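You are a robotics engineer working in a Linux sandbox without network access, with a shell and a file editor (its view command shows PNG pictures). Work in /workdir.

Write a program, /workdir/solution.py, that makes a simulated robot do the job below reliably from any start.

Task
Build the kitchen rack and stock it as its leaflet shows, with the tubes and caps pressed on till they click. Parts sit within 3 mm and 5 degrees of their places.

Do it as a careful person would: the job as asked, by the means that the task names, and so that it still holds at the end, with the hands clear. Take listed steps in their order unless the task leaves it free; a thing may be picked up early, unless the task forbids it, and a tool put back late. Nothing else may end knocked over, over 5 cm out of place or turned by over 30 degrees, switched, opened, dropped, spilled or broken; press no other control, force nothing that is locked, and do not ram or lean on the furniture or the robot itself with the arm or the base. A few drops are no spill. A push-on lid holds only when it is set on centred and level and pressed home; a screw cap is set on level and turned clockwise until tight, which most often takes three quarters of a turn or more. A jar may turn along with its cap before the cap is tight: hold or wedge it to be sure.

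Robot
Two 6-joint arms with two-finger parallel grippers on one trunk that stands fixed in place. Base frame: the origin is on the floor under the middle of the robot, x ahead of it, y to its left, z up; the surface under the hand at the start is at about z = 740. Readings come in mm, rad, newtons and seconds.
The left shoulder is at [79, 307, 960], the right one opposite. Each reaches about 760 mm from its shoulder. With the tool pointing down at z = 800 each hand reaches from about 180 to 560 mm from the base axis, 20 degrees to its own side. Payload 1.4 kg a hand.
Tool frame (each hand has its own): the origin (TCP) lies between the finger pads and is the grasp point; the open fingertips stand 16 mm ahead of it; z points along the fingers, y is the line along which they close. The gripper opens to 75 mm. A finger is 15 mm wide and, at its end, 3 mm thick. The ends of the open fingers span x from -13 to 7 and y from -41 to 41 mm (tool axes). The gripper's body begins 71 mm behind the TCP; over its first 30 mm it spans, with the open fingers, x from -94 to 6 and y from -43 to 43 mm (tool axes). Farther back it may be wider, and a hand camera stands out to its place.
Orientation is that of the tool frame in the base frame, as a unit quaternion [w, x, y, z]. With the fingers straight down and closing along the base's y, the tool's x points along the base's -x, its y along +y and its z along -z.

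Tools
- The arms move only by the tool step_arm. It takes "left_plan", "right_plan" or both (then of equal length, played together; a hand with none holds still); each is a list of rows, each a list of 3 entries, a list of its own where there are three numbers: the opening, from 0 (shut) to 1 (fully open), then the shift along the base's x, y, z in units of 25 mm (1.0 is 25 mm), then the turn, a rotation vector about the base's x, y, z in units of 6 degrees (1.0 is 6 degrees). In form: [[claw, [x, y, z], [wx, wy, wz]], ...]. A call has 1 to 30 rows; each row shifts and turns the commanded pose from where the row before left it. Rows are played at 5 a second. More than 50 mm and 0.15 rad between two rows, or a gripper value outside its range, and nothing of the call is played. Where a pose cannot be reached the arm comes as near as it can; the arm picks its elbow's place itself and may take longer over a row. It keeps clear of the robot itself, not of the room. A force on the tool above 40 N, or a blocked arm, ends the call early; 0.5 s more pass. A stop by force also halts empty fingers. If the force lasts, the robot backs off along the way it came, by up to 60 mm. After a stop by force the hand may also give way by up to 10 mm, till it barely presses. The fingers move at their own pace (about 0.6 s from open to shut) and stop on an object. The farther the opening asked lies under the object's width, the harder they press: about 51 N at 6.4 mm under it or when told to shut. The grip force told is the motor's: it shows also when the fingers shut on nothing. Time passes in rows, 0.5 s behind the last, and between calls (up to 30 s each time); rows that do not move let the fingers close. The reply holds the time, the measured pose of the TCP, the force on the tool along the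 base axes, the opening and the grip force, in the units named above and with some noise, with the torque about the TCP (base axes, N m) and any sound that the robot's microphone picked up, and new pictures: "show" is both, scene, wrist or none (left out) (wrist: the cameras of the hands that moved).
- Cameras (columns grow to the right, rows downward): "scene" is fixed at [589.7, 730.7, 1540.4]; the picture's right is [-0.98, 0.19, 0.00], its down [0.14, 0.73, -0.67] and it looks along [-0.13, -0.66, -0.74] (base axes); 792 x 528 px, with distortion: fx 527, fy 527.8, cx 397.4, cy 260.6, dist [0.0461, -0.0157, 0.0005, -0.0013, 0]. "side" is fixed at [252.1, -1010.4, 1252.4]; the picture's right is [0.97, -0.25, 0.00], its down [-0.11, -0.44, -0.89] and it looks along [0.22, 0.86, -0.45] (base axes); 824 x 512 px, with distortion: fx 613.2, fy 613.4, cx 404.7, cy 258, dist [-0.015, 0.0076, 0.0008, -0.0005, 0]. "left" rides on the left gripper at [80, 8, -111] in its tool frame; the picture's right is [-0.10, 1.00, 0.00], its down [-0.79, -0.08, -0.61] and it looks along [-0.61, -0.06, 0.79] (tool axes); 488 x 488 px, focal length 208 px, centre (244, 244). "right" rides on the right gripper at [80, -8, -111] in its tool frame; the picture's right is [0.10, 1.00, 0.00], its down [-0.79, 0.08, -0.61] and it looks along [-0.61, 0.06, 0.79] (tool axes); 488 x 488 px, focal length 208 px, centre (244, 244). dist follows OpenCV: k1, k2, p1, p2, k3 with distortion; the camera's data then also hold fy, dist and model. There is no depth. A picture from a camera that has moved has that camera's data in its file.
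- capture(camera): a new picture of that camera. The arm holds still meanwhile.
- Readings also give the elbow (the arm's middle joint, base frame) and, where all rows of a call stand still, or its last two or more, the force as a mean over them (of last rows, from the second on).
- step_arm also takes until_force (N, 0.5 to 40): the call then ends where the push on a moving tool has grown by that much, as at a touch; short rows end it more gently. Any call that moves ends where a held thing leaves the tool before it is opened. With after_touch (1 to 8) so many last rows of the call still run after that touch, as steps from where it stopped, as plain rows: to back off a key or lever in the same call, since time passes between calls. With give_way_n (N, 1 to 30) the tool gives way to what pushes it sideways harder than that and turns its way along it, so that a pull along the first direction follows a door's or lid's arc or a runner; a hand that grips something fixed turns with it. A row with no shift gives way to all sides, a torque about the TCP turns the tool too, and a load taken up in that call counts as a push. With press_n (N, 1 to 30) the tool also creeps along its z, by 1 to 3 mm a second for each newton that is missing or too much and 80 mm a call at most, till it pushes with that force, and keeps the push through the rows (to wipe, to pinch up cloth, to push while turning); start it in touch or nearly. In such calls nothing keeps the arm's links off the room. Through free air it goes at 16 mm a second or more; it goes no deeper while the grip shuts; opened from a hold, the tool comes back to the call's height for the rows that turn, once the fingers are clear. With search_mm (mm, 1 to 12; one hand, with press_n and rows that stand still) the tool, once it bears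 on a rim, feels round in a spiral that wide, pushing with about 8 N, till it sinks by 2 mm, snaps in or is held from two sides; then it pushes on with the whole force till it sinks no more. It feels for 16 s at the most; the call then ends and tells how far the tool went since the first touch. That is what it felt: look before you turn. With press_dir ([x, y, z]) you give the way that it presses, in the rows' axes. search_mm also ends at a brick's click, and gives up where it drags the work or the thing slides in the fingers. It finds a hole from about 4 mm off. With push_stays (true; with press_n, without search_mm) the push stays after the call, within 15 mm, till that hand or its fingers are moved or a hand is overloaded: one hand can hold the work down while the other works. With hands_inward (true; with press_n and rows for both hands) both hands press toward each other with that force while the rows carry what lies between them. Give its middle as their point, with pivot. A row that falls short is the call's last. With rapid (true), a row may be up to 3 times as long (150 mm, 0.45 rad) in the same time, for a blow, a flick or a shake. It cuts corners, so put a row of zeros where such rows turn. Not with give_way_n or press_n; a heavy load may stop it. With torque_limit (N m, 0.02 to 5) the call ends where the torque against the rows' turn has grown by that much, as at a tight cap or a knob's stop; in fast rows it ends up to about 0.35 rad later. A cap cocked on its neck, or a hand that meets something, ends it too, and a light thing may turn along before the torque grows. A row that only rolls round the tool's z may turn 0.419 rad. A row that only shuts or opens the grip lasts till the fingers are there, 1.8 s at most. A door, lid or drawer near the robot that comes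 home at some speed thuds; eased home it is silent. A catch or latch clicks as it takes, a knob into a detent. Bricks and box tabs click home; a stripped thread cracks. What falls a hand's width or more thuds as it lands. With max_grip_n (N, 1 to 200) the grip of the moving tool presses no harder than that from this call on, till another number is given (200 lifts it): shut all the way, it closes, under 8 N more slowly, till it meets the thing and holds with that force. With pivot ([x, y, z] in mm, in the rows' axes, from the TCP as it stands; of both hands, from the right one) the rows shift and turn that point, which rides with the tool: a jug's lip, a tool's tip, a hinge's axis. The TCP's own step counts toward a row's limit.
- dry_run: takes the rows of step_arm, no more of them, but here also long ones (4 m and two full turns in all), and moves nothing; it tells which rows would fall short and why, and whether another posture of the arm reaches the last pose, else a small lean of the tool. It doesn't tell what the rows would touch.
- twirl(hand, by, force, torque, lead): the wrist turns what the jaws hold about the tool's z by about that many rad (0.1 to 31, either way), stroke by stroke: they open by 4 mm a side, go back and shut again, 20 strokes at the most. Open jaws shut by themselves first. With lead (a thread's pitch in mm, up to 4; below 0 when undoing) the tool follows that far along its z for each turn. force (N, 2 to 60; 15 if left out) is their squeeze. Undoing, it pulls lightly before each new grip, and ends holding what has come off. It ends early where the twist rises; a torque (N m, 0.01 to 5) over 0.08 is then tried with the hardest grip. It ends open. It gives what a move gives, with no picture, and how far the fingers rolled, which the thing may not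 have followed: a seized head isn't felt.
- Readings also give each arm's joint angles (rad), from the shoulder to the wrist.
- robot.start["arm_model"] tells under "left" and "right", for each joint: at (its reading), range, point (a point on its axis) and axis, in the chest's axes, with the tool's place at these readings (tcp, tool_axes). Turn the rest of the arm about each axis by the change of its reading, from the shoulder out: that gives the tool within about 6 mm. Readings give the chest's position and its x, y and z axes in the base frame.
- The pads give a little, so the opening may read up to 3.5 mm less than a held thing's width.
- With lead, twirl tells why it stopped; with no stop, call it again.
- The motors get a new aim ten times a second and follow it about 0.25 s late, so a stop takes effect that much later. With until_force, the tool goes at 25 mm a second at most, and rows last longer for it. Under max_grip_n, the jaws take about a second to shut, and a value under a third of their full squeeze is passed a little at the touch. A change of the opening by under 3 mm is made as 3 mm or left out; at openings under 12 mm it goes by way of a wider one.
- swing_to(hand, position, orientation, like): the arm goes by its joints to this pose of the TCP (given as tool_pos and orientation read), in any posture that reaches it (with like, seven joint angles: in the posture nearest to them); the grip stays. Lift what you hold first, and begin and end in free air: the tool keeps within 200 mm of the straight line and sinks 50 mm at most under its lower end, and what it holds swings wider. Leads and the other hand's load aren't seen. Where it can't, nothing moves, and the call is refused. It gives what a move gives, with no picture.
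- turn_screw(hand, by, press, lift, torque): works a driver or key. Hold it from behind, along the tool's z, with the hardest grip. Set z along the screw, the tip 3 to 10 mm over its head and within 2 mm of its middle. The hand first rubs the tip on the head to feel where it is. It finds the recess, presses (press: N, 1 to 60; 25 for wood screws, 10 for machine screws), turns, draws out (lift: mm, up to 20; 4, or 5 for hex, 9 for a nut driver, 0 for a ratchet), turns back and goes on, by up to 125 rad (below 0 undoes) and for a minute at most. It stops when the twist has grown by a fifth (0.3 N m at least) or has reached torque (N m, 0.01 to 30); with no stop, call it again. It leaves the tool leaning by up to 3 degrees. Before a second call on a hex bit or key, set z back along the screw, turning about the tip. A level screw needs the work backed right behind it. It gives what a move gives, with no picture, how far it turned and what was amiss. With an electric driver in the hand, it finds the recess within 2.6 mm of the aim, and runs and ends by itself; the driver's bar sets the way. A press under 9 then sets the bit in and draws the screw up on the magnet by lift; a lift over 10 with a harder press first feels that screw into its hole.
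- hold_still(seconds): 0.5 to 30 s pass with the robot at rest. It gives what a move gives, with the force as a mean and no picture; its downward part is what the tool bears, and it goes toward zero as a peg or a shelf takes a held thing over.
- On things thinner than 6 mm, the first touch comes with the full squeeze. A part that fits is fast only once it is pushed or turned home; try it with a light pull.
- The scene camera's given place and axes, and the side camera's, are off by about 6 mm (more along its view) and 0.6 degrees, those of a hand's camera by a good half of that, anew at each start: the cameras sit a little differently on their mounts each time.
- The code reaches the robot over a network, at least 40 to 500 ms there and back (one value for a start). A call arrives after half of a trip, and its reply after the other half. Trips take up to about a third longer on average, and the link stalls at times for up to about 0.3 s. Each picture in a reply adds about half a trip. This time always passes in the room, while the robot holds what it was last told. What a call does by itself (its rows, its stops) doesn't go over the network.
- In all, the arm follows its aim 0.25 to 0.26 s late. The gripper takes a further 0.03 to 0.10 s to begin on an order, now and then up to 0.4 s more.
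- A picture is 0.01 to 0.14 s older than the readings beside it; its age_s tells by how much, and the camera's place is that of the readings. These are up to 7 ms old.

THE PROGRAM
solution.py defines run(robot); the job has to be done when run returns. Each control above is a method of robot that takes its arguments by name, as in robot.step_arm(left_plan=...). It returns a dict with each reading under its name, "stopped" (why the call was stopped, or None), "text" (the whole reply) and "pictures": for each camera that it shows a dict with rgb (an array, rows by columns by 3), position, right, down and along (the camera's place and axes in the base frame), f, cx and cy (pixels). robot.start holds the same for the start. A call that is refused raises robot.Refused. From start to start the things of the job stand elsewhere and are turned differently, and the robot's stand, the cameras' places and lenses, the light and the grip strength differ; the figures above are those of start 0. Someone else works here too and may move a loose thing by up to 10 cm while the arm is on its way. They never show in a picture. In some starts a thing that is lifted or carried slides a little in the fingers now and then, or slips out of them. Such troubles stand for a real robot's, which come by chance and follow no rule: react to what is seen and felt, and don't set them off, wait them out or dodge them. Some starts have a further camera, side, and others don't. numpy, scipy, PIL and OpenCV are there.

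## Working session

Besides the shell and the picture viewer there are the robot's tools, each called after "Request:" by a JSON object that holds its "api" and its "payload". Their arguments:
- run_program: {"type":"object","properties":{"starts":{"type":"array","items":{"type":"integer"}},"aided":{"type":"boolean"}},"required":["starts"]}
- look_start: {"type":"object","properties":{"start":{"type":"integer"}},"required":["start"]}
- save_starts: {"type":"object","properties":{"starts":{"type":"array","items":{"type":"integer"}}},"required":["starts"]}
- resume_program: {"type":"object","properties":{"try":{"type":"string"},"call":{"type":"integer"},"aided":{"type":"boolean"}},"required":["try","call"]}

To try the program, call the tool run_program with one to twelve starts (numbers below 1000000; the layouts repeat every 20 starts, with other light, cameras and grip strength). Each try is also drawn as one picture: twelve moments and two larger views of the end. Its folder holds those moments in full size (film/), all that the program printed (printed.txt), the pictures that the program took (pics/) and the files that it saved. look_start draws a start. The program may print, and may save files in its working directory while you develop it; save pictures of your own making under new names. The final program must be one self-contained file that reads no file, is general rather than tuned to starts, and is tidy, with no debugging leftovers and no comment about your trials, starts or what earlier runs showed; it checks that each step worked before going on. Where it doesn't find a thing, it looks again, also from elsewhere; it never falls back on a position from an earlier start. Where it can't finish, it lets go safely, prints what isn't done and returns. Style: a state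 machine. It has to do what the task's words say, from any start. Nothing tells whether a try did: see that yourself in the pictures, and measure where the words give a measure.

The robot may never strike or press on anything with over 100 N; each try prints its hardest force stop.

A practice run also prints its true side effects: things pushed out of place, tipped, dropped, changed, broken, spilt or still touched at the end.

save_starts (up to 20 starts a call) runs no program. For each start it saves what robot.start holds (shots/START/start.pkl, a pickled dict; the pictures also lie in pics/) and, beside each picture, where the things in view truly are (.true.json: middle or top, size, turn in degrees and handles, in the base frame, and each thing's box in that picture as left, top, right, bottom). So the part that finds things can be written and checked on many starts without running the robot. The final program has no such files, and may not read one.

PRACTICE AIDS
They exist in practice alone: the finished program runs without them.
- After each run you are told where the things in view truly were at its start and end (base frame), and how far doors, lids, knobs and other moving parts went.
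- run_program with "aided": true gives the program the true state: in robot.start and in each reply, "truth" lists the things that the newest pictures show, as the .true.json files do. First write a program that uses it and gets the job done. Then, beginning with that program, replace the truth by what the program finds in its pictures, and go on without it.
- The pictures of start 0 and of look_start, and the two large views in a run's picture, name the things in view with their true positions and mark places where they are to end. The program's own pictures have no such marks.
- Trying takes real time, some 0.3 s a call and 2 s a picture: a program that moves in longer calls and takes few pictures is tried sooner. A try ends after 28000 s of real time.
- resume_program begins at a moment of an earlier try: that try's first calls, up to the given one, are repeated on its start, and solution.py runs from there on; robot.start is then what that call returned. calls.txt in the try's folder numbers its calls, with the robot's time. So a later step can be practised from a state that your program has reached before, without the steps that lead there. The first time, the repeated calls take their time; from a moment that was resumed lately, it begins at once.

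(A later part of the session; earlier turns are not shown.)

```bash
cd /workdir; cat src/p7_plan.py src/p7z_planner.py
```

```text
# ---------------------------------------------------------------- choosing grips

HOVER = 45.0

# The leaflet: each step's part, the tray that it goes on, and its places there.
STEPS = [("long tube", "base", PEGS + 60.5 * Z), ("blue box", "base", [TRAY_FLOOR * Z]), ("beige shelf", "base", [103 * Z]),
         ("short tube", "beige shelf", PEGS + 48 * Z), ("pink box", "beige shelf", [TRAY_FLOOR * Z]),
         ("orange shelf", "beige shelf", [78 * Z]), ("cap", "orange shelf", PEGS + TRAY_RIM * Z),
         ("yellow box", "orange shelf", [TRAY_FLOOR * Z])]


def rack_at(site):
    """For each step, the poses that its parts have in a rack whose base has this pose."""
    poses = {"base": [site]}
    for kind, tray, places in STEPS:
        poses[kind] = [poses[tray][0] @ shift(*place) for place in places]
    return poses


def rack_before(site, kind):
    """The solids that stand while a part of this kind is fetched."""
    poses = rack_at(site)
    built = list(poses)[:list(poses).index(kind) + (STOCK[kind] > 1)]
    return [(SHAPES[k], pose) for k in built for pose in poses[k]]

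HALF_TURN = spin(2, np.array([0, np.pi]))


def pinch(point, turn, down, reach):
    """The tool's pose with its pads on a point and its fingertips reach mm further down."""
    dx, _, dz = down @ turn[:3, :3]
    lowest = max(7 * dx, -4.7 * dx) + FINGERTIP * dz
    from_tip = (dx + FINGERTIP * dz - lowest + reach) / (dx / 4 + dz)
    return shift(*point) @ turn @ shift(from_tip / 4 - 1, 0, from_tip - FINGERTIP)


class Grips:
    """The ways to hold one kind of part, as poses of the tool in the part's axes, each with a cost."""

    def __init__(self, kind):
        shape, self.family = SHAPES[kind], family(kind)
        top, rows = shape.high[2], []
        if self.family == "tube":
            self.width, self.opening = 2 * TUBE_RADIUS, 40.0
            for lean, at in itertools.product((-28, -22, -15, 0, 15, 30, 40, 48, 55), (0, top - 24, top - 14)):
                if lean < 10 or at == 0:
                    rows.append(((0, 0, at), aimed(0, (90 + lean) * DEG), X, 8.0, at / 30))
        elif self.family == "cap":
            self.width, self.opening = 2 * CAP_RADIUS, 42.0
            rows = [((0, 0, 12), aimed(0, lean * DEG), -Z, 9.0 - 3 * (lean > 50), abs(lean - 25) / 40)
                    for lean in (-10, 0, 10, 20, 30, 38, 44, 48, 52, 55)]
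        elif self.family == "box":
            self.width, self.opening = BOX_WIDTH, FULL_OPENING
            for lean, at in itertools.product((-25, -12, 0, 12, 25, 35, 45, 52, 60), (0, -20, -45)):
                rows.append(((at, 0, top - 14), aimed(0, lean * DEG), -Z, 15.0, (at / 22) ** 2 + abs(lean) / 90))
        else:
            self.width, self.opening = TRAY_WALL, 20.0
            a, b = np.array(TRAY_HALF) - TRAY_WALL / 2
            for lean, side in itertools.product((-20, 0, 15, 30, 40, 48, 55), (1, -1)):
                turn = aimed(0, lean * DEG)
                rows += [((at, side * b, 13), turn, -Z, 7.0, (at / 30) ** 2) for at in (0, -25, -50)]
                rows += [((side * a, at, 13), spin(2, np.pi / 2) @ turn, -Z, 7.0, 0.7 + (at / 25) ** 2) for at in (0, -20)]
        self.points = np.array([row[0] for row in rows], float)
        self.poses = np.array([pinch(*row[:4]) for row in rows])
        self.costs = np.array([row[4] for row in rows])

    def alike(self, mounted):
        """Turns that leave the part looking the same."""
        round_about = spin(2, np.arange(0, 360, 12) * DEG)
        if self.family == "tube":
            over = spin(0, np.array([0, np.pi]))
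            return (over[:, None] @ round_about).reshape(-1, 4, 4) if mounted else over
        return round_about if self.family == "cap" else HALF_TURN

    def slants(self, picking):
        """Ways to meet the part, as (turn, opening, cost); a tube met out of square turns into line as the fingers shut."""
        found = [(frame(), self.opening, 0)]
        if self.family in ("tube", "cap"):
            found.append((frame(), self.width + 9, 2))
        if self.family == "tube" and picking:
            found += [(spin(0, s * a * DEG), opening, cost) for a, opening, cost in ((15, 55, 2), (30, 68, 4), (45, 75, 8)) for s in (1, -1)]
        return found

    def tools(self, pose, slant, mounted=False):
        """The tool's poses for every symmetry and grip, with the part at the pose."""
        about = frame(p=self.points)
        return pose @ self.alike(mounted)[:, None] @ (about @ slant @ inverse(about) @ self.poses)


GRIPS = {kind: Grips(kind) for kind in SHAPES}


def hazard(arm, tools, opening, width, space, target):
    """How tight it is to lower the hand to each pose; infinite where it can't be done."""
    q, slack = arm.joints(tools)
    slack = np.minimum(slack, arm.joints(moved(tools, Z * HOVER * 0.7))[1] + 3)
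    cost, able = np.full(slack.shape, np.inf), slack > 4
    if able.any():
        places, radii = arm.balls(q[able], opening)
        finger = np.arange(len(radii)) < 2 * len(FINGER_BALLS)
        tip = finger & (radii < 4)
        on_the_way = places + Z * np.array([0, 14, 28, HOVER])[:, None, None, None]
        shut = arm.balls(q[able], min(opening, width))[0]
        room = space.gaps(np.concatenate([on_the_way, shut[None]]), radii, table=False, within=22).min(0) + 6 * tip
        room = np.minimum(room, places[..., 2] - radii - TABLE_Z + np.where(tip, 20, 4 * finger)).min(1)
        own = target.gaps(places, radii, table=False, within=5)
        fits = (own > np.where(finger, 0.5, 4)).all(1) & ((places[..., 2] - radii).min(1) > TABLE_Z + 0.8) & (room > 7)
        cost[able] = np.where(fits, 6 * (1 - np.minimum(room, 20) / 20) ** 2 + 5 * (1 - np.minimum(slack[able], 40) / 40) ** 2, np.inf)
    return cost


class Stance:
    """For each grip, an arm's best way to a part at a pose: its cost, and the tool's pose in the part's axes."""

    def __init__(self, arm, kind, pose, space, picking, mounted=False, wanted=slice(None)):
        grips = GRIPS[kind]
        self.arm, self.pose, n = arm, pose, len(grips.costs)
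        self.cost, self.local, self.opening = np.full(n, np.inf), np.zeros((n, 4, 4)), np.zeros(n)
        target, which = Space([(SHAPES[kind], pose)]), np.arange(n)[wanted]
        for slant, opening, extra in grips.slants(picking):
            tools = grips.tools(pose, slant, mounted)
            worth = which[self.cost[which] > extra]
            cost = hazard(arm, tools[:, worth], opening, grips.width, space, target) + extra
            for column, g in enumerate(worth):
                best = cost[:, column].argmin()
                if cost[best, column] < self.cost[g]:
                    self.cost[g], self.local[g], self.opening[g] = cost[best, column], inverse(pose) @ tools[best, g], opening


# ---------------------------------------------------------------- deciding what to move where

Move = collections.namedtuple("Move", "cost part arm grip hold opening goal turn release tray place")
Tow = collections.namedtuple("Tow", "cost box arm along hook way swept")
FINGERTIP_POINT = np.array([1, 0, FINGERTIP])
BOX_FRICTION_RADIUS = 94.0


def shoulder(arm):
    return np.array([60, 300 * arm.side, TABLE_Z])


def clearance(space, shape, poses, within=40.0):
    """How far a solid is from all else, at each of these poses."""
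    return space.gaps(apply(poses, shape.balls[:, :3]), shape.balls[:, 3], table=False, within=within).min(-1)


def dragged(pose, point, step, count):
    """The poses of a box that is drawn along by one of its points."""
    poses, c2 = [], BOX_FRICTION_RADIUS ** 2
    for _ in range(count):
        p = (pose[:3, :3] @ point) * (1, 1, 0)
        v = (c2 * step + p * (p @ step)) / (c2 + p @ p)
        pose = frame(p=pose[:3, 3] + v) @ spin(2, np.cross(p, v)[2] / c2) @ frame(pose[:3, :3])
        poses.append(pose)
    return np.array(poses)


class Planner:
    """Works out the next move from where the parts are."""

    def __init__(self, cell):
        self.cell, self.site, self.failures = cell, None, collections.Counter()
        self.slot_stances, self.checked = {}, {}

    def part(self, kind):
        return next(p for p in self.cell.parts if p.kind == kind)

    @property
    def stock(self):
        """The parts that are yet to go on the rack."""
        return [p for p in self.cell.loose if p.kind != "base" and p.sure]

    def open_places(self, kind, tray, places):
        taken = [p.local[:3, 3] for p in self.cell.parts if p.kind == kind and p.parent is not None]
        return [place for place in places if all(norm(place - t) > 30 for t in taken)]

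    def next_step(self):
        return next((step for step in STEPS if self.open_places(*step)), None)

    def pickings(self, part, space=None, pose=None):
        space = space or self.cell.space(without=[part])
        return [Stance(arm, part.kind, part.pose if pose is None else pose, space, True) for arm in self.cell.arms]

    def join(self, part, picking, placing, tray=None, place=None):
        """The best move that takes a part and sets it down in one grip; what has failed before costs more."""
        grips = GRIPS[part.kind]
        cost = picking.cost + placing.cost + grips.costs + [3 * self.failures[part, picking.arm, g] for g in range(len(grips.costs))]
        g = cost.argmin()
        return Move(cost[g] + self.failures[part, picking.arm] + self.cell.idle(picking.arm), part, picking.arm, g,
                    picking.local[g], picking.opening[g], placing.pose, placing.local[g] @ inverse(grips.poses[g]), placing.opening[g], tray, place)

    def choose_site(self):
        """A place that both arms reach well, with few parts on it and room behind it."""
        base = self.part("base")
        x, y, turn = np.meshgrid(np.arange(340, 481, 10), np.arange(-140, 141, 10), (-10, 0, 10, 80, 90, 100))
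        sites = (shift(x, y) @ spin(2, turn * DEG) @ ways_to_lie("base")[0]).reshape(-1, 4, 4)
        back = apply(sites, PEGS)[..., 0].max(1) + 18
        sideways = np.abs(sites[:, 1, 3])
        cost = np.maximum(back - 470, 0) / 25 + np.maximum(sideways + 0.8 * back - 480, 0) / 20 + sideways / 150
        for part in self.stock:
            gap = (base.shape.distance(apply(inverse(sites) @ part.pose, part.shape.balls[:, :3])) - part.shape.balls[:, 3]).min(1)
            cost += np.interp(gap, (18, 22, 70), (2, 0.9, 0)) * (1 + 3 * (family(part.kind) == "shelf"))
        self.settle_on(sites[cost.argmin()])

    def settle_on(self, site):
        """Notes how the arms can reach each place in a rack that stands there."""
        self.site, self.checked = site, {}
        for kind, poses in rack_at(site).items():
            others = [[s for s in rack_before(site, kind) if norm(s[1][:3, 3] - pose[:3, 3]) > 1] for pose in poses]
            self.slot_stances[kind] = [[Stance(arm, kind, pose, Space(solids + [(ROBOT_STAND, frame())]), False, STOCK[kind] > 1)
                                        for arm in self.cell.arms] for pose, solids in zip(poses, others)]

    def fetching_cost(self, part, pose):
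        """How hard it will be to bring a part from this pose to its worst place, with the rack as high as it is by then."""
        order = [step[0] for step in STEPS]
        gone = [p for p in self.cell.parts if p is part or p not in self.stock or order.index(p.kind) <= order.index(part.kind)]
        pickings = self.pickings(part, self.cell.space(without=gone, more=rack_before(self.site, part.kind)), pose)
        return max(min((a.cost + b.cost + GRIPS[part.kind].costs).min() for a, b in zip(pickings, placings))
                   for placings in self.slot_stances[part.kind])

    def awkward(self):
        """The parts that have to be brought closer or into the open before the rack grows."""
        for part in self.stock:
            if part not in self.checked or norm(self.checked[part][0] - part.place) > 8:
                self.checked[part] = part.place, self.fetching_cost(part, part.pose)
        return [p for p in self.stock if self.checked[p][1] > 14]

    def in_the_way(self, shape, poses, margin):
        """The loose parts that a solid at these poses would come close to."""
        return [p for p in self.stock if clearance(Space([(p.shape, p.pose)]), shape, poses).min() < margin]

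    def put_aside(self, part, keep_free=()):
        """A move to a free spot from which the part can later be fetched; None if there is none."""
        cell, shape = self.cell, part.shape
        pickings = [p for p in self.pickings(part) if np.isfinite(p.cost).any()]
        space = cell.space(without=[part], more=[(SHAPES["base"], self.site), *keep_free])
        spots, options = TABLE_GRID[8:60:3, ::3].reshape(-1, 3), []
        spots = spots[on_grid(cell.to_edge, spots) > shape.radius + 35]
        for picking in pickings:
            away = spots - shoulder(picking.arm)
            near = (norm(away) > 250) & (norm(away) < 560) & (np.abs(heading(away)) < 65 * DEG)
            for turn in (0,) if part.kind == "cap" else (0, 35 * DEG, -35 * DEG, 90 * DEG):
                poses = frame(p=spots[near] * (1, 1, 0)) @ spin(2, heading(away[near]) + turn) @ ways_to_lie(part.kind)[0]
                room = clearance(space, shape, poses, 80)
                from_rack = clearance(Space([(SHAPES["base"], self.site)]), shape, poses, 130)
                cost = ((80 - room) / 10 + (130 - from_rack) / 20 + np.maximum(norm(away[near]) - 430, 0) / 40 + 2 * abs(turn)
                        + norm(poses[:, :3, 3] - part.place) / 200 + picking.cost.min() + cell.idle(picking.arm))
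                options += [(c, picking, pose) for c, r, pose in zip(cost, room, poses) if r > 18]
        tried, moves = [], []
        for cost, picking, pose in sorted(options, key=lambda option: option[0]):
            if len(tried) < 40 and len(moves) < 4 and all(norm((pose - t)[:3] * (40, 40, 40, 1)).sum() > 45 for t in tried):
                tried.append(pose)
                move = self.join(part, picking, Stance(picking.arm, part.kind, pose, cell.space(without=[part]), False))
                if np.isfinite(move.cost) and (later := self.fetching_cost(part, pose)) < 10:
                    moves.append(move._replace(cost=move.cost + cost + later))
        return min(moves, key=lambda move: move.cost, default=None)

    def set_base(self):
        base = self.part("base")
        space = self.cell.space(without=[base])
        return min((self.join(base, picking, Stance(picking.arm, "base", self.site, space, False)) for picking in self.pickings(base)),
                   key=lambda move: move.cost)

    def mount(self):
        """The best move for the leaflet's next step, far places first."""
        kind, tray, places = self.next_step()
        tray, moves = self.part(tray), []
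        parts = [p for p in self.stock if p.kind == kind]
        pickings = [self.pickings(p) for p in parts]
        for place in self.open_places(kind, tray, places):
            goal = tray.pose @ shift(*place)
            for i, arm in enumerate(self.cell.arms):
                placing = Stance(arm, kind, goal, self.cell.space(without=parts[:len(parts) == 1]), False, STOCK[kind] > 1)
                moves += [self.join(p, picking[i], placing, tray, place) for p, picking in zip(parts, pickings)]
        return min(moves, key=lambda move: move.cost - move.goal[0, 3] / 100 + 2 * self.failures[kind, tuple(move.place)])

    def tow(self, box):
        """A way to hook a box by its far edge and draw it to where it can be gripped; None if there is none."""
        cell, tows = self.cell, []
        fixed = Space([(p.shape, p.pose) for p in cell.parts if p not in self.stock])
        out = np.sign(box.pose[0, 1])
        for arm, along in itertools.product(cell.arms, (-78, -60, -40, -20, 0, 20, 40, 60, 78)):
            edge = np.array([along, out * BOX_WIDTH / 2, box.shape.high[2]])
            at = apply(box.pose, edge[None])[0]
            azimuth = heading(at - shoulder(arm))
            tilt, roll = np.meshgrid((50, 54, 58, 62, 66, 70), (-90, 90))
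            turns = (aimed(azimuth, tilt * DEG) @ spin(2, roll * DEG)).reshape(-1, 4, 4)
            past = spin(2, azimuth)[:3, 0] * 9 - Z * (1 + 9 / np.tan(tilt.ravel() * DEG))[:, None]
            hooks = frame(p=at + past) @ turns @ shift(*-FINGERTIP_POINT)
            q, slack = arm.joints(hooks)
            room = Space([(p.shape, p.pose) for p in cell.parts if p is not box]).gaps(*arm.balls(q, 0)).min(1)
            effort = np.where((slack > 2) & (room > 8), (tilt.ravel() - 50) / 4 + np.maximum(20 - slack, 0) / 4 + np.maximum(25 - room, 0) / 5, np.inf)
            if np.isinf(effort.min()):
                continue
            hook = hooks[effort.argmin()]
            for aside in (-30, -15, 0, 15, 30):
                step = -10 * spin(2, azimuth + aside * DEG)[:3, 0]
                slant = angle_between(step, -out * box.pose[:3, 1])
                poses = dragged(box.pose, edge, step, 26)
                hand = arm.balls(arm.joints(moved(hook[None], step * np.arange(1, 27)[:, None]))[0], 0)
                free = np.logical_and.accumulate((clearance(fixed, box.shape, poses) > 12) & (fixed.gaps(*hand).min(1) > 8))
                reach = np.max([a.joints(poses[:, None, None] @ GRIPS[box.kind].tools(frame(), frame()))[1] for a in cell.arms], (0, 2, 3))
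                good = np.flatnonzero(free & (reach > 35))
                if slant < 40 * DEG and len(good):
                    swept = poses[:good[0] + 1]
                    cost = effort.min() + len(swept) / 3 + abs(along) / 40 + (slant / DEG / 20) ** 2 + abs(aside) / 20
                    tows.append(Tow(cost + 4 * len(set(self.in_the_way(box.shape, swept, 14)) - {box}) + self.failures[box, arm, along],
                                    box, arm, along, inverse(box.pose) @ hook, step * len(swept), swept))
        return min(tows, key=lambda tow: tow.cost, default=None)

    def note_failure(self, move):
        if isinstance(move, Tow):
            self.failures[move.box, move.arm, move.along] += 2
        else:
            self.failures.update([(move.part, move.arm, move.grip), (move.part, move.arm)])
            if move.tray is not None:
                self.failures[move.part.kind, tuple(move.place)] += 1

    def clear_away(self, parts, keep_free=()):
        """The best move that puts one of these parts aside; None if there is none."""
        return next(filter(None, (self.put_aside(part, keep_free) for part in sorted(parts, key=lambda p: p.shape.radius))), None)

    def gather(self):
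        """A move that brings an awkward part closer, or makes room for that; None if there is no need or no way."""
        for part in sorted(self.awkward(), key=lambda p: p.shape.radius):
            move = self.put_aside(part)
            if move is None and family(part.kind) == "box" and (move := self.tow(part)):
                blockers = set(self.in_the_way(part.shape, move.swept, 14)) - {part}
                if blockers:
                    move = self.clear_away(blockers, [(part.shape, pose) for pose in move.swept[::3]])
            if move is not None:
                return move
        return None
```

```bash
cd /workdir; cat src/p8_skills.py src/p9_job.py; cat dev/trace.py
```

```text
# ---------------------------------------------------------------- handling the parts

BETWEEN_PADS = np.array([1, 0, 1, 0, 1, 0])
IN_HAND = np.array([1.0, 0.25, 1.0, 0.4 * DEG, 1.0 * DEG, 0.4 * DEG])
SLIDE = np.array([4.0, 0.2, 4.0, 0.5 * DEG, 5 * DEG, 0.5 * DEG])
RACK_SLIP = spread(8, 0, 0, 5)
BOX_GRIP, FULL_GRIP = 14, 200
PRESS_FORCES = (16, 21, 26, 30, 34)


class Handler(Scout):
    """Takes, carries, fits and tows parts, and checks each time that it worked."""

    def approach(self, arm, pose, **options):
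        if self.glide(arm, pose, **options)["stopped"]:
            raise Trouble(f"the {arm.name} hand met something")

    def confirm(self, arm, part):
        """Looks whether a part and its neighbours still lie where they did, and measures them."""
        picture, kind, before = self.look(arm), part.kind, part.place
        near = [p for p in self.loose if norm(p.place - part.place) < p.shape.radius + part.shape.radius + 90]
        seen = {p: self.review(picture, p) for p in sorted(near, key=lambda p: (p.shape.shiny, -p.shape.radius))}
        if part not in seen:
            seen[part] = self.measure(picture, part)
        if seen[part] is False or not set(seen) <= set(self.parts) or part.kind != kind or norm(part.place - before) > 20:
            raise Trouble(f"things have moved around the {kind}")
        return seen[part]

    def holds(self, arm):
        width = GRIPS[arm.held.kind].width
        return max(width - 4.5, 1.0) < arm.opening < width + 3.5

    def take(self, move):
        """Grips a part and lifts it."""
        arm, part, grip = move.arm, move.part, GRIPS[move.part.kind].poses[move.grip]
        self.park(self.other(arm))
        self.travel(arm, moved(part.pose @ move.hold, Z * HOVER), move.opening)
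        part.loosen(lying_doubt(part.kind, part.pose, 3, 3))
        seen = self.confirm(arm, part)
        self.approach(arm, moved(part.pose @ move.hold, Z * 22))
        if not (self.confirm(arm, part) or seen):
            part.sightings = 1
            raise Trouble(f"the {part.kind} can't be made out")
        tool = part.pose @ move.hold
        self.approach(arm, tool)
        self.settle(arm, tool)
        gentle = family(part.kind) == "box"
        self.play(arm, claw=0, hold=7 if gentle else 3, max_grip_n=BOX_GRIP if gentle else FULL_GRIP)
        doubt = adjoint(inverse(arm.pose)) @ (part.jacobian() - arm.jacobian())
        self.belief.replace(part.at, adjoint(grip) @ (doubt * BETWEEN_PADS[:, None]))
        part.local, part.parent = nudge(twist_of(inverse(arm.pose) @ tool) * BETWEEN_PADS) @ inverse(grip), arm
        part.loosen(IN_HAND, grip)
        arm.held, self.way_back = part, move._replace(goal=part.pose, turn=frame(), release=move.opening, tray=None)
        if not self.holds(arm):
            raise Trouble(f"the grip on the {part.kind} failed")
        self.approach(arm, moved(arm.pose, Z * HOVER), step=10)
        self.watch(move, [])

    def watch(self, move, marks):
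        """Measures the held part, which may have slid, and the things that it is guided by."""
        arm, part = move.arm, move.part
        picture = self.look(arm)
        if not self.holds(arm):
            raise Trouble(f"the {part.kind} slipped out")
        self.measure(picture, part, SLIDE, GRIPS[part.kind].poses[move.grip])
        return [self.measure(picture, mark, RACK_SLIP if mark.parent is None else None) for mark in marks]

    def marks(self, move):
        """The parts of the rack that show where a move is to end."""
        if move.tray is None:
            return []
        below = [] if move.tray.parent is None else [move.tray.parent]
        return below + [move.tray] + [p for p in self.parts if p.parent is move.tray and p is not move.part]

    def over(self, move, height):
        """The tool's pose with the held part this far above its goal."""
        goal = move.goal if move.tray is None else move.tray.pose @ shift(*move.place)
        return moved(goal @ move.turn @ inverse(move.part.local), Z * height)

    def bring(self, move):
        """Carries the held part to just above its goal, and lines it up there by sight."""
        arm = move.arm
        self.travel(arm, self.over(move, HOVER))
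        seen = self.watch(move, self.marks(move))
        if move.tray is not None:
            self.approach(arm, self.over(move, 25))
            seen += self.watch(move, self.marks(move))
            if not any(seen):
                raise Trouble("the rack is not where it stood")
            self.line_up(move)

    def line_up(self, move):
        height = 8 if family(move.part.kind) == "box" else 18
        for _ in range(3):
            self.approach(move.arm, self.over(move, height))
            self.settle(move.arm, self.over(move, height))
            self.watch(move, self.marks(move))
            if norm((self.over(move, height) @ move.part.local - move.part.pose)[:2, 3]) < 1.2:
                break

    def height(self, move):
        """How far the held part is above its goal."""
        return (move.part.pose - self.over(move, 0) @ move.part.local)[2, 3]

    def bearing_down(self, arm, command, point, force):
        """The command that makes the soft joints bear down with a force at a point of the tool."""
        q = joints_for(arm.side, command)[0]
        motions = joint_motions(arm.side, q, apply(command, point[None])[0])
        return link_frames(arm.side, q - motions[:, 2] * force / JOINT_STIFFNESS)[-1]

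    def press_on(self, move):
        """Slides a tube or cap over its peg and presses harder and harder till it clicks."""
        arm, part = move.arm, move.part
        self.approach(arm, self.over(move, 8), hold=1)
        self.sounds.clear()
        self.approach(arm, self.over(move, 1.5), hold=2)
        if self.height(move) > 7:
            return False
        light = arm.command
        for force in PRESS_FORCES:
            if "snap" in "".join(self.sounds):
                break
            self.play(arm, blend(arm.command, self.bearing_down(arm, light, part.local[:3, 3], force), 2), hold=2)
        self.play(arm, blend(arm.command, light, 3), hold=1)
        self.rack.loosen(spread(1.5, 0.1, 0.02, 0.7))
        return "snap" in "".join(self.sounds)

    def lower(self, move):
        """Lowers a tray or a box, or a small part that goes on the table, till it rests."""
        if move.tray is None:
            self.approach(move.arm, self.over(move, 12))
            self.settle(move.arm, self.over(move, 12), 2.0)
        elif family(move.part.kind) == "shelf":
            self.approach(move.arm, self.over(move, 7), hold=1)
        self.approach(move.arm, self.over(move, -1), step=6, hold=2)
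        return self.height(move) < 5

    def release(self, move):
        """Lets go of the part at its goal, draws back and looks whether it is there."""
        arm, part = move.arm, move.part
        self.play(arm, claw=move.release, hold=3, max_grip_n=FULL_GRIP)
        arm.held = None
        if move.tray is None:
            part.put(move.goal @ move.turn, lying_doubt(part.kind, move.goal @ move.turn, 4, 3))
        else:
            doubt = {"box": spread(2, 0.2, 0.05, 1.5), "shelf": spread(0.7, 2, 1, 0.4)}.get(family(part.kind), spread(0.3, 0.7, 0.4, 0.01))
            part.put(shift(*move.place) @ move.turn, doubt, move.tray)
        self.approach(arm, moved(arm.pose, Z * HOVER))
        picture = self.look(arm)
        if move.tray is None:
            self.review(picture, part)
        for thing in self.marks(move) + [part] * (move.tray is not None):
            self.measure(picture, thing, RACK_SLIP if thing.parent is None else None)

    def free_hand(self, arm):
        """Draws a hand up and away after a trouble; what it holds goes back to where it lay."""
        part = arm.held
        if part is not None and not self.holds(arm):
            self.lose(part)
            arm.held = None
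            self.play(arm, claw=max(self.way_back.release, arm.opening + 10), hold=3, max_grip_n=FULL_GRIP)
        arm.command = arm.reading
        if self.space(arm).gaps(*arm.balls(arm.q, arm.opening, arm.load)).min() < 5:
            self.glide(arm, moved(arm.pose, Z * 35))
        if arm.held is not None:
            self.bring(self.way_back)
            self.lower(self.way_back)
            self.release(self.way_back)

    @property
    def rack(self):
        return next(p for p in self.parts if p.kind == "base")

    def drag(self, tow):
        """Hooks the shut fingers behind a box's far edge and draws it closer."""
        arm, box = tow.arm, tow.box
        self.park(self.other(arm))
        self.travel(arm, moved(box.pose @ tow.hook, Z * 30), 0)
        box.loosen(lying_doubt(box.kind, box.pose, 3, 3))
        self.confirm(arm, box)
        self.approach(arm, moved(box.pose @ tow.hook, Z * 10))
        self.confirm(arm, box)
        self.approach(arm, box.pose @ tow.hook, hold=1)
        start, count = arm.command, int(norm(tow.way) / 6) + 1
        way = tow.way + unit(tow.way) * 6
        rows = [self.bearing_down(arm, moved(start, way * k / count), FINGERTIP_POINT, 2) for k in range(count + 1)]
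        self.play(arm, rows, hold=1)
        self.play(arm, [moved(start, way - unit(way) * 4 + Z * up) for up in (5, 20, 45)])
        box.put(tow.swept[-1], lying_doubt(box.kind, box.pose, 10, 6))
        self.review(self.look(arm), box)
# ---------------------------------------------------------------- the state machine

MOST_TROUBLES = 6


class Job:
    """Each state is a method that does its work, checks it and returns the next state."""

    def __init__(self, robot):
        self.cell = Handler(robot)
        self.plan = Planner(self.cell)
        self.move = None
        self.troubles, self.base_set = 0, False

    def run(self):
        state = self.look_around
        while state is not None:
            state = self.step(state)

    def step(self, state):
        try:
            return state()
        except (Trouble, self.cell.robot.Refused) as trouble:
            print(f"{state.__name__}: {trouble}")
            self.troubles += 1
            return self.recover if self.troubles < MOST_TROUBLES else None if state == self.give_up else self.give_up

    def look_around(self):
        self.cell.overview()
        return self.find_parts

    def find_parts(self):
        self.cell.survey()
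        self.cell.map_table()
        if self.cell.lacking():
            print("Not found:", ", ".join(self.cell.lacking()))
            return self.give_up
        return self.choose

    def choose(self):
        plan = self.plan
        if self.cell.lacking():
            return self.find_parts
        if plan.next_step() is None:
            return self.finish
        if plan.site is None:
            plan.choose_site()
        if not self.base_set:
            blockers = plan.in_the_way(SHAPES["base"], plan.site[None], 18)
            self.move = plan.clear_away(blockers) if blockers else plan.set_base()
        else:
            self.move = plan.gather() or plan.mount()
        if self.move is None or np.isinf(self.move.cost):
            print("No way to go on")
            return self.give_up
        return self.tow if isinstance(self.move, Tow) else self.take

    def tow(self):
        self.cell.drag(self.move)
        return self.choose

    def take(self):
        self.cell.take(self.move)
        return self.bring

    def bring(self):
        self.cell.bring(self.move)
        return self.fit

    def fit(self):
        cell, move = self.cell, self.move
        clicks = move.tray is not None and STOCK[move.part.kind] > 1
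        for _ in range(3):
            if cell.press_on(move) if clicks else cell.lower(move):
                return self.release
            cell.line_up(move)
        raise Trouble(f"the {move.part.kind} does not go home")

    def release(self):
        self.cell.release(self.move)
        if self.move.part.kind == "base":
            self.base_set = True
            self.plan.settle_on(self.move.part.pose)
        return self.choose

    def recover(self):
        if self.move is not None:
            self.plan.note_failure(self.move)
            self.move = None
        for arm in self.cell.arms:
            self.cell.free_hand(arm)
        return self.find_parts

    def finish(self):
        for arm in self.cell.arms:
            self.cell.park(arm)
        print("The rack is built and stocked.")

    def give_up(self):
        print("Not done")


def run(robot):
    Job(robot).run()


# ================= DEV TRACE
import sys,os,pickle,time,traceback,io
np.set_printoptions(precision=1,suppress=True,linewidth=220)
_NAME={'base':'rack base','beige shelf':'rack shelf','orange shelf':'rack shelf','cap':'corner cap','blue box':'food bag box','pink box':'glove box','yellow box':'baking paper box'}
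class _Spy:
    def __init__(s,r): s.r=r;s.start=s.last=r.start;s.Refused=r.Refused;s.n=0;s.npic=0
    def __getattr__(s,k):
        f=getattr(s.r,k)
        def g(**kw):
            s.n+=1;r=f(**kw);s.last=r
            x=' / '.join(l for l in r['text'].split('\n') if not l.startswith(('left_','right_','chest','t:','left joints','right joints','truth','heard')) and l.strip())[:300]
            if x: print(f'   ?? #{s.n}',x)
            if r.get('stopped') or r.get('heard'): print(f'   !! #{s.n} t{r["t"]}',r.get('stopped') or '',r.get('heard') or '')
            return r
        return g
def _truth(c,t):
    mid=apply(t.pose,t.shape.middle[None])[0]
    T=[x for x in c.robot.last.get('truth',[]) if x['name']==_NAME.get(t.kind,t.kind)]
    x=min(T,key=lambda x:norm(np.array(x['centre'])-mid),default=None)
    if x is None or norm(x['centre']-mid)>120: return ''
    return f"T{(x['centre']-mid).round().astype(int)}"+(f"y{(x['yaw']-heading(t.pose[:3,0])/DEG+90)%180-90:.0f}" if t.shape.radius>60 else '')+f"t{x['tilt']}/{np.degrees(np.arccos(np.clip(t.pose[2,2],-1,1))):.0f}"
_S=dict(fits=[],pic=None,c=None)
def _flush():
    pic,F,c=_S['pic'],_S['fits'],_S['c']
    if pic is None: return
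    rgb=pic.rgb;im=cv2.resize(np.clip((rgb[...,::-1]/max(np.percentile(rgb,99),1))**.8*240,0,255).astype('uint8'),None,fx=2,fy=2,interpolation=cv2.INTER_CUBIC)
    for f in F:
        if not len(f.outline.points): continue
        uv=f.outline.pixels(f.pose);met=getattr(f,'met',np.zeros(len(uv)))
        if len(met)!=len(uv): met=np.zeros(len(uv))
        for u,b,m in zip(uv,f.outline.border,met): cv2.circle(im,tuple(np.int32(np.clip((u+.5)*2-.5,-99,2000)*16)),15,((0,255,0) if b else (255,255,0)) if m>.4 else (0,0,255),-1,cv2.LINE_AA,4)
    cv2.imwrite(f'v{pic.n:04d}.jpg',im,[cv2.IMWRITE_JPEG_QUALITY,85])
    txt=[f"{f.kind[:8]}{'' if f.acc else ' NO'} q{f.quality:.2f} s{f.surprise:.1f}{getattr(f,'v','')} {f.step[:3]}{np.degrees(f.step[3:])} {f.tr}" for f in F if f.count and f.kind!='probe']
    if _S.get('state') in('look_around','find_parts'): txt=[t.split(' [')[0] for t in txt if ' NO' in t]
    print(f'  look #{pic.n} {pic.camera.kind[0]}',' | '.join(txt));_S['pic']=None;_S['fits']=[]
def _patch():
    fi,fa,pi,pl=Fit.__init__,Fit.accept,Cell.picture,Cell.play
    def init(s,picture,thing,*a,**k):
        fi(s,picture,thing,*a,**k);s.acc=False;s.kind=thing.kind;s.tr=_truth(_S['c'],thing) if _S['c'] and thing.kind in SHAPES else ''
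        if picture is _S['pic'] and thing.kind!='probe': _S['fits'].append(s)
    def acc(s):
        fa(s);s.acc=True;s.tr=_truth(_S['c'],s.thing) if _S['c'] and s.thing.kind in SHAPES else ''
    def pic(s,reply,camera):
        _flush()
        with open(f's{s.robot.n:04d}.pkl','wb') as o: _P(o).dump((s,camera,{k:v for k,v in reply.items() if k!='pictures'},{k:v for k,v in reply['pictures'][camera.kind].items() if k!='rgb'},cv2.imencode('.png',reply['pictures'][camera.kind]['rgb'])[1],getattr(_S.get('job'),'move',None)))
        p=pi(s,reply,camera);p.n=s.robot.n;_S.update(pic=p,c=s);return p
    def play(s,arm,commands=(),**k):
        _flush();r=pl(s,arm,commands,**k)
        if _S.get('state') in('fit','tow') or 'claw' in k:
            m=_S['job'].move;miss=''
            if arm.held is not None and hasattr(m,'turn'):
                G=s.over(m,0)@m.part.local;miss=f'miss {(m.part.pose-G)[:3,3]} {np.degrees(twist_of(m.part.pose@inverse(G))[3:])}'
            print(f"    #{s.robot.n} t{r['t']} {miss} lead {(arm.command-arm.reading)[:3,3]} F{arm.force} w{arm.opening} g{r[arm.name+'_grasp_force']}")
        return r
    Fit.__init__,Fit.accept,Cell.picture,Cell.play=init,acc,pic,play
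    ju=Colours.judge
    def judge(s,pose):
        v=ju(s,pose)
        if _S['fits'] and _S['fits'][-1].outline.shape is s.shape and not hasattr(_S['fits'][-1],'v'): _S['fits'][-1].v=f' f{v.filled:.2f} v{v.in_view:.2f}'
        return v
    Colours.judge=judge
    st=Job.step
    def step(s,state):
        _flush();_S.update(state=state.__name__,job=s,c=s.cell);R=s.cell.robot
        if state.__name__ in('choose','take','bring','fit','tow','find_parts','recover','finish','release','check'): _save(s,state.__name__,f'ck{R.n:04d}_{state.__name__}.pkl')
        m=s.move;d=''
        if state.__name__=='take':
            P=m.part.pose@m.hold;Q=m.goal@m.turn@GRIPS[m.part.kind].poses[m.grip]
            d=f"{m.part.kind} {m.arm.name} cost {m.cost:.1f} from {m.part.place} to {m.goal[:3,3]} {m.tray.kind if m.tray else 'table'} grip {m.grip} at {GRIPS[m.part.kind].points[m.grip]} open {m.opening}/{m.release} z {P[:3,2].round(2).tolist()} -> z {Q[:3,2].round(2).tolist()} x {Q[:3,0].round(2).tolist()} slack {m.arm.joints(P)[1]:.0f} {m.arm.joints(Q)[1]:.0f}"
        if state.__name__=='tow': d=f"{m.box.kind} {m.arm.name} {m.box.place} way {m.way} z {(m.box.pose@m.hook)[:3,2].round(2).tolist()}"
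        print(f"== #{R.n} t{R.last['t']} {state.__name__} {d}")
        r=st(s,state);_flush();return r
    Job.step=step
class _P(pickle.Pickler):
    def persistent_id(s,o):
        if isinstance(o,_Spy): return 'robot'
        if isinstance(o,Shape):
            for k,v in SHAPES.items():
                if v is o: return 'S'+k
        if isinstance(o,type) and globals().get(o.__name__) is o and o.__module__==Job.__module__: return 'C'+o.__name__
def _save(job,state,f):
    with open(f,'wb') as o: _P(o).dump((job,state,job.cell.robot.n))
def _load(f,robot):
    class U(pickle.Unpickler):
        def persistent_load(s,p): return robot if p=='robot' else SHAPES[p[1:]] if p[0]=='S' else globals()[p[1:]]
    return U(open(f,'rb')).load()
def run(robot):
    out=sys.stdout;sys.stdout=open('log.txt','w',buffering=1);R=_Spy(robot);_patch();t0=time.process_time()
    try:
        if robot.start['t']>1:
            job,state,R.n=_load(open('/workdir/dev/resume.txt').read().strip(),R)
            for a in job.cell.arms: a.read(robot.start)
            state=getattr(job,state)
            while state is not None: state=job.step(state)
        else: Job(R).run()
    except BaseException: traceback.print_exc(file=sys.stdout)
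    _flush();print('END t',R.last['t'],'calls',R.n,'cpu',round(time.process_time()-t0))
    L=open('log.txt').read().split('\n');print('\n'.join([l[:150] for l in L if l and l[0] not in ' ='][-8:]),file=out)
```

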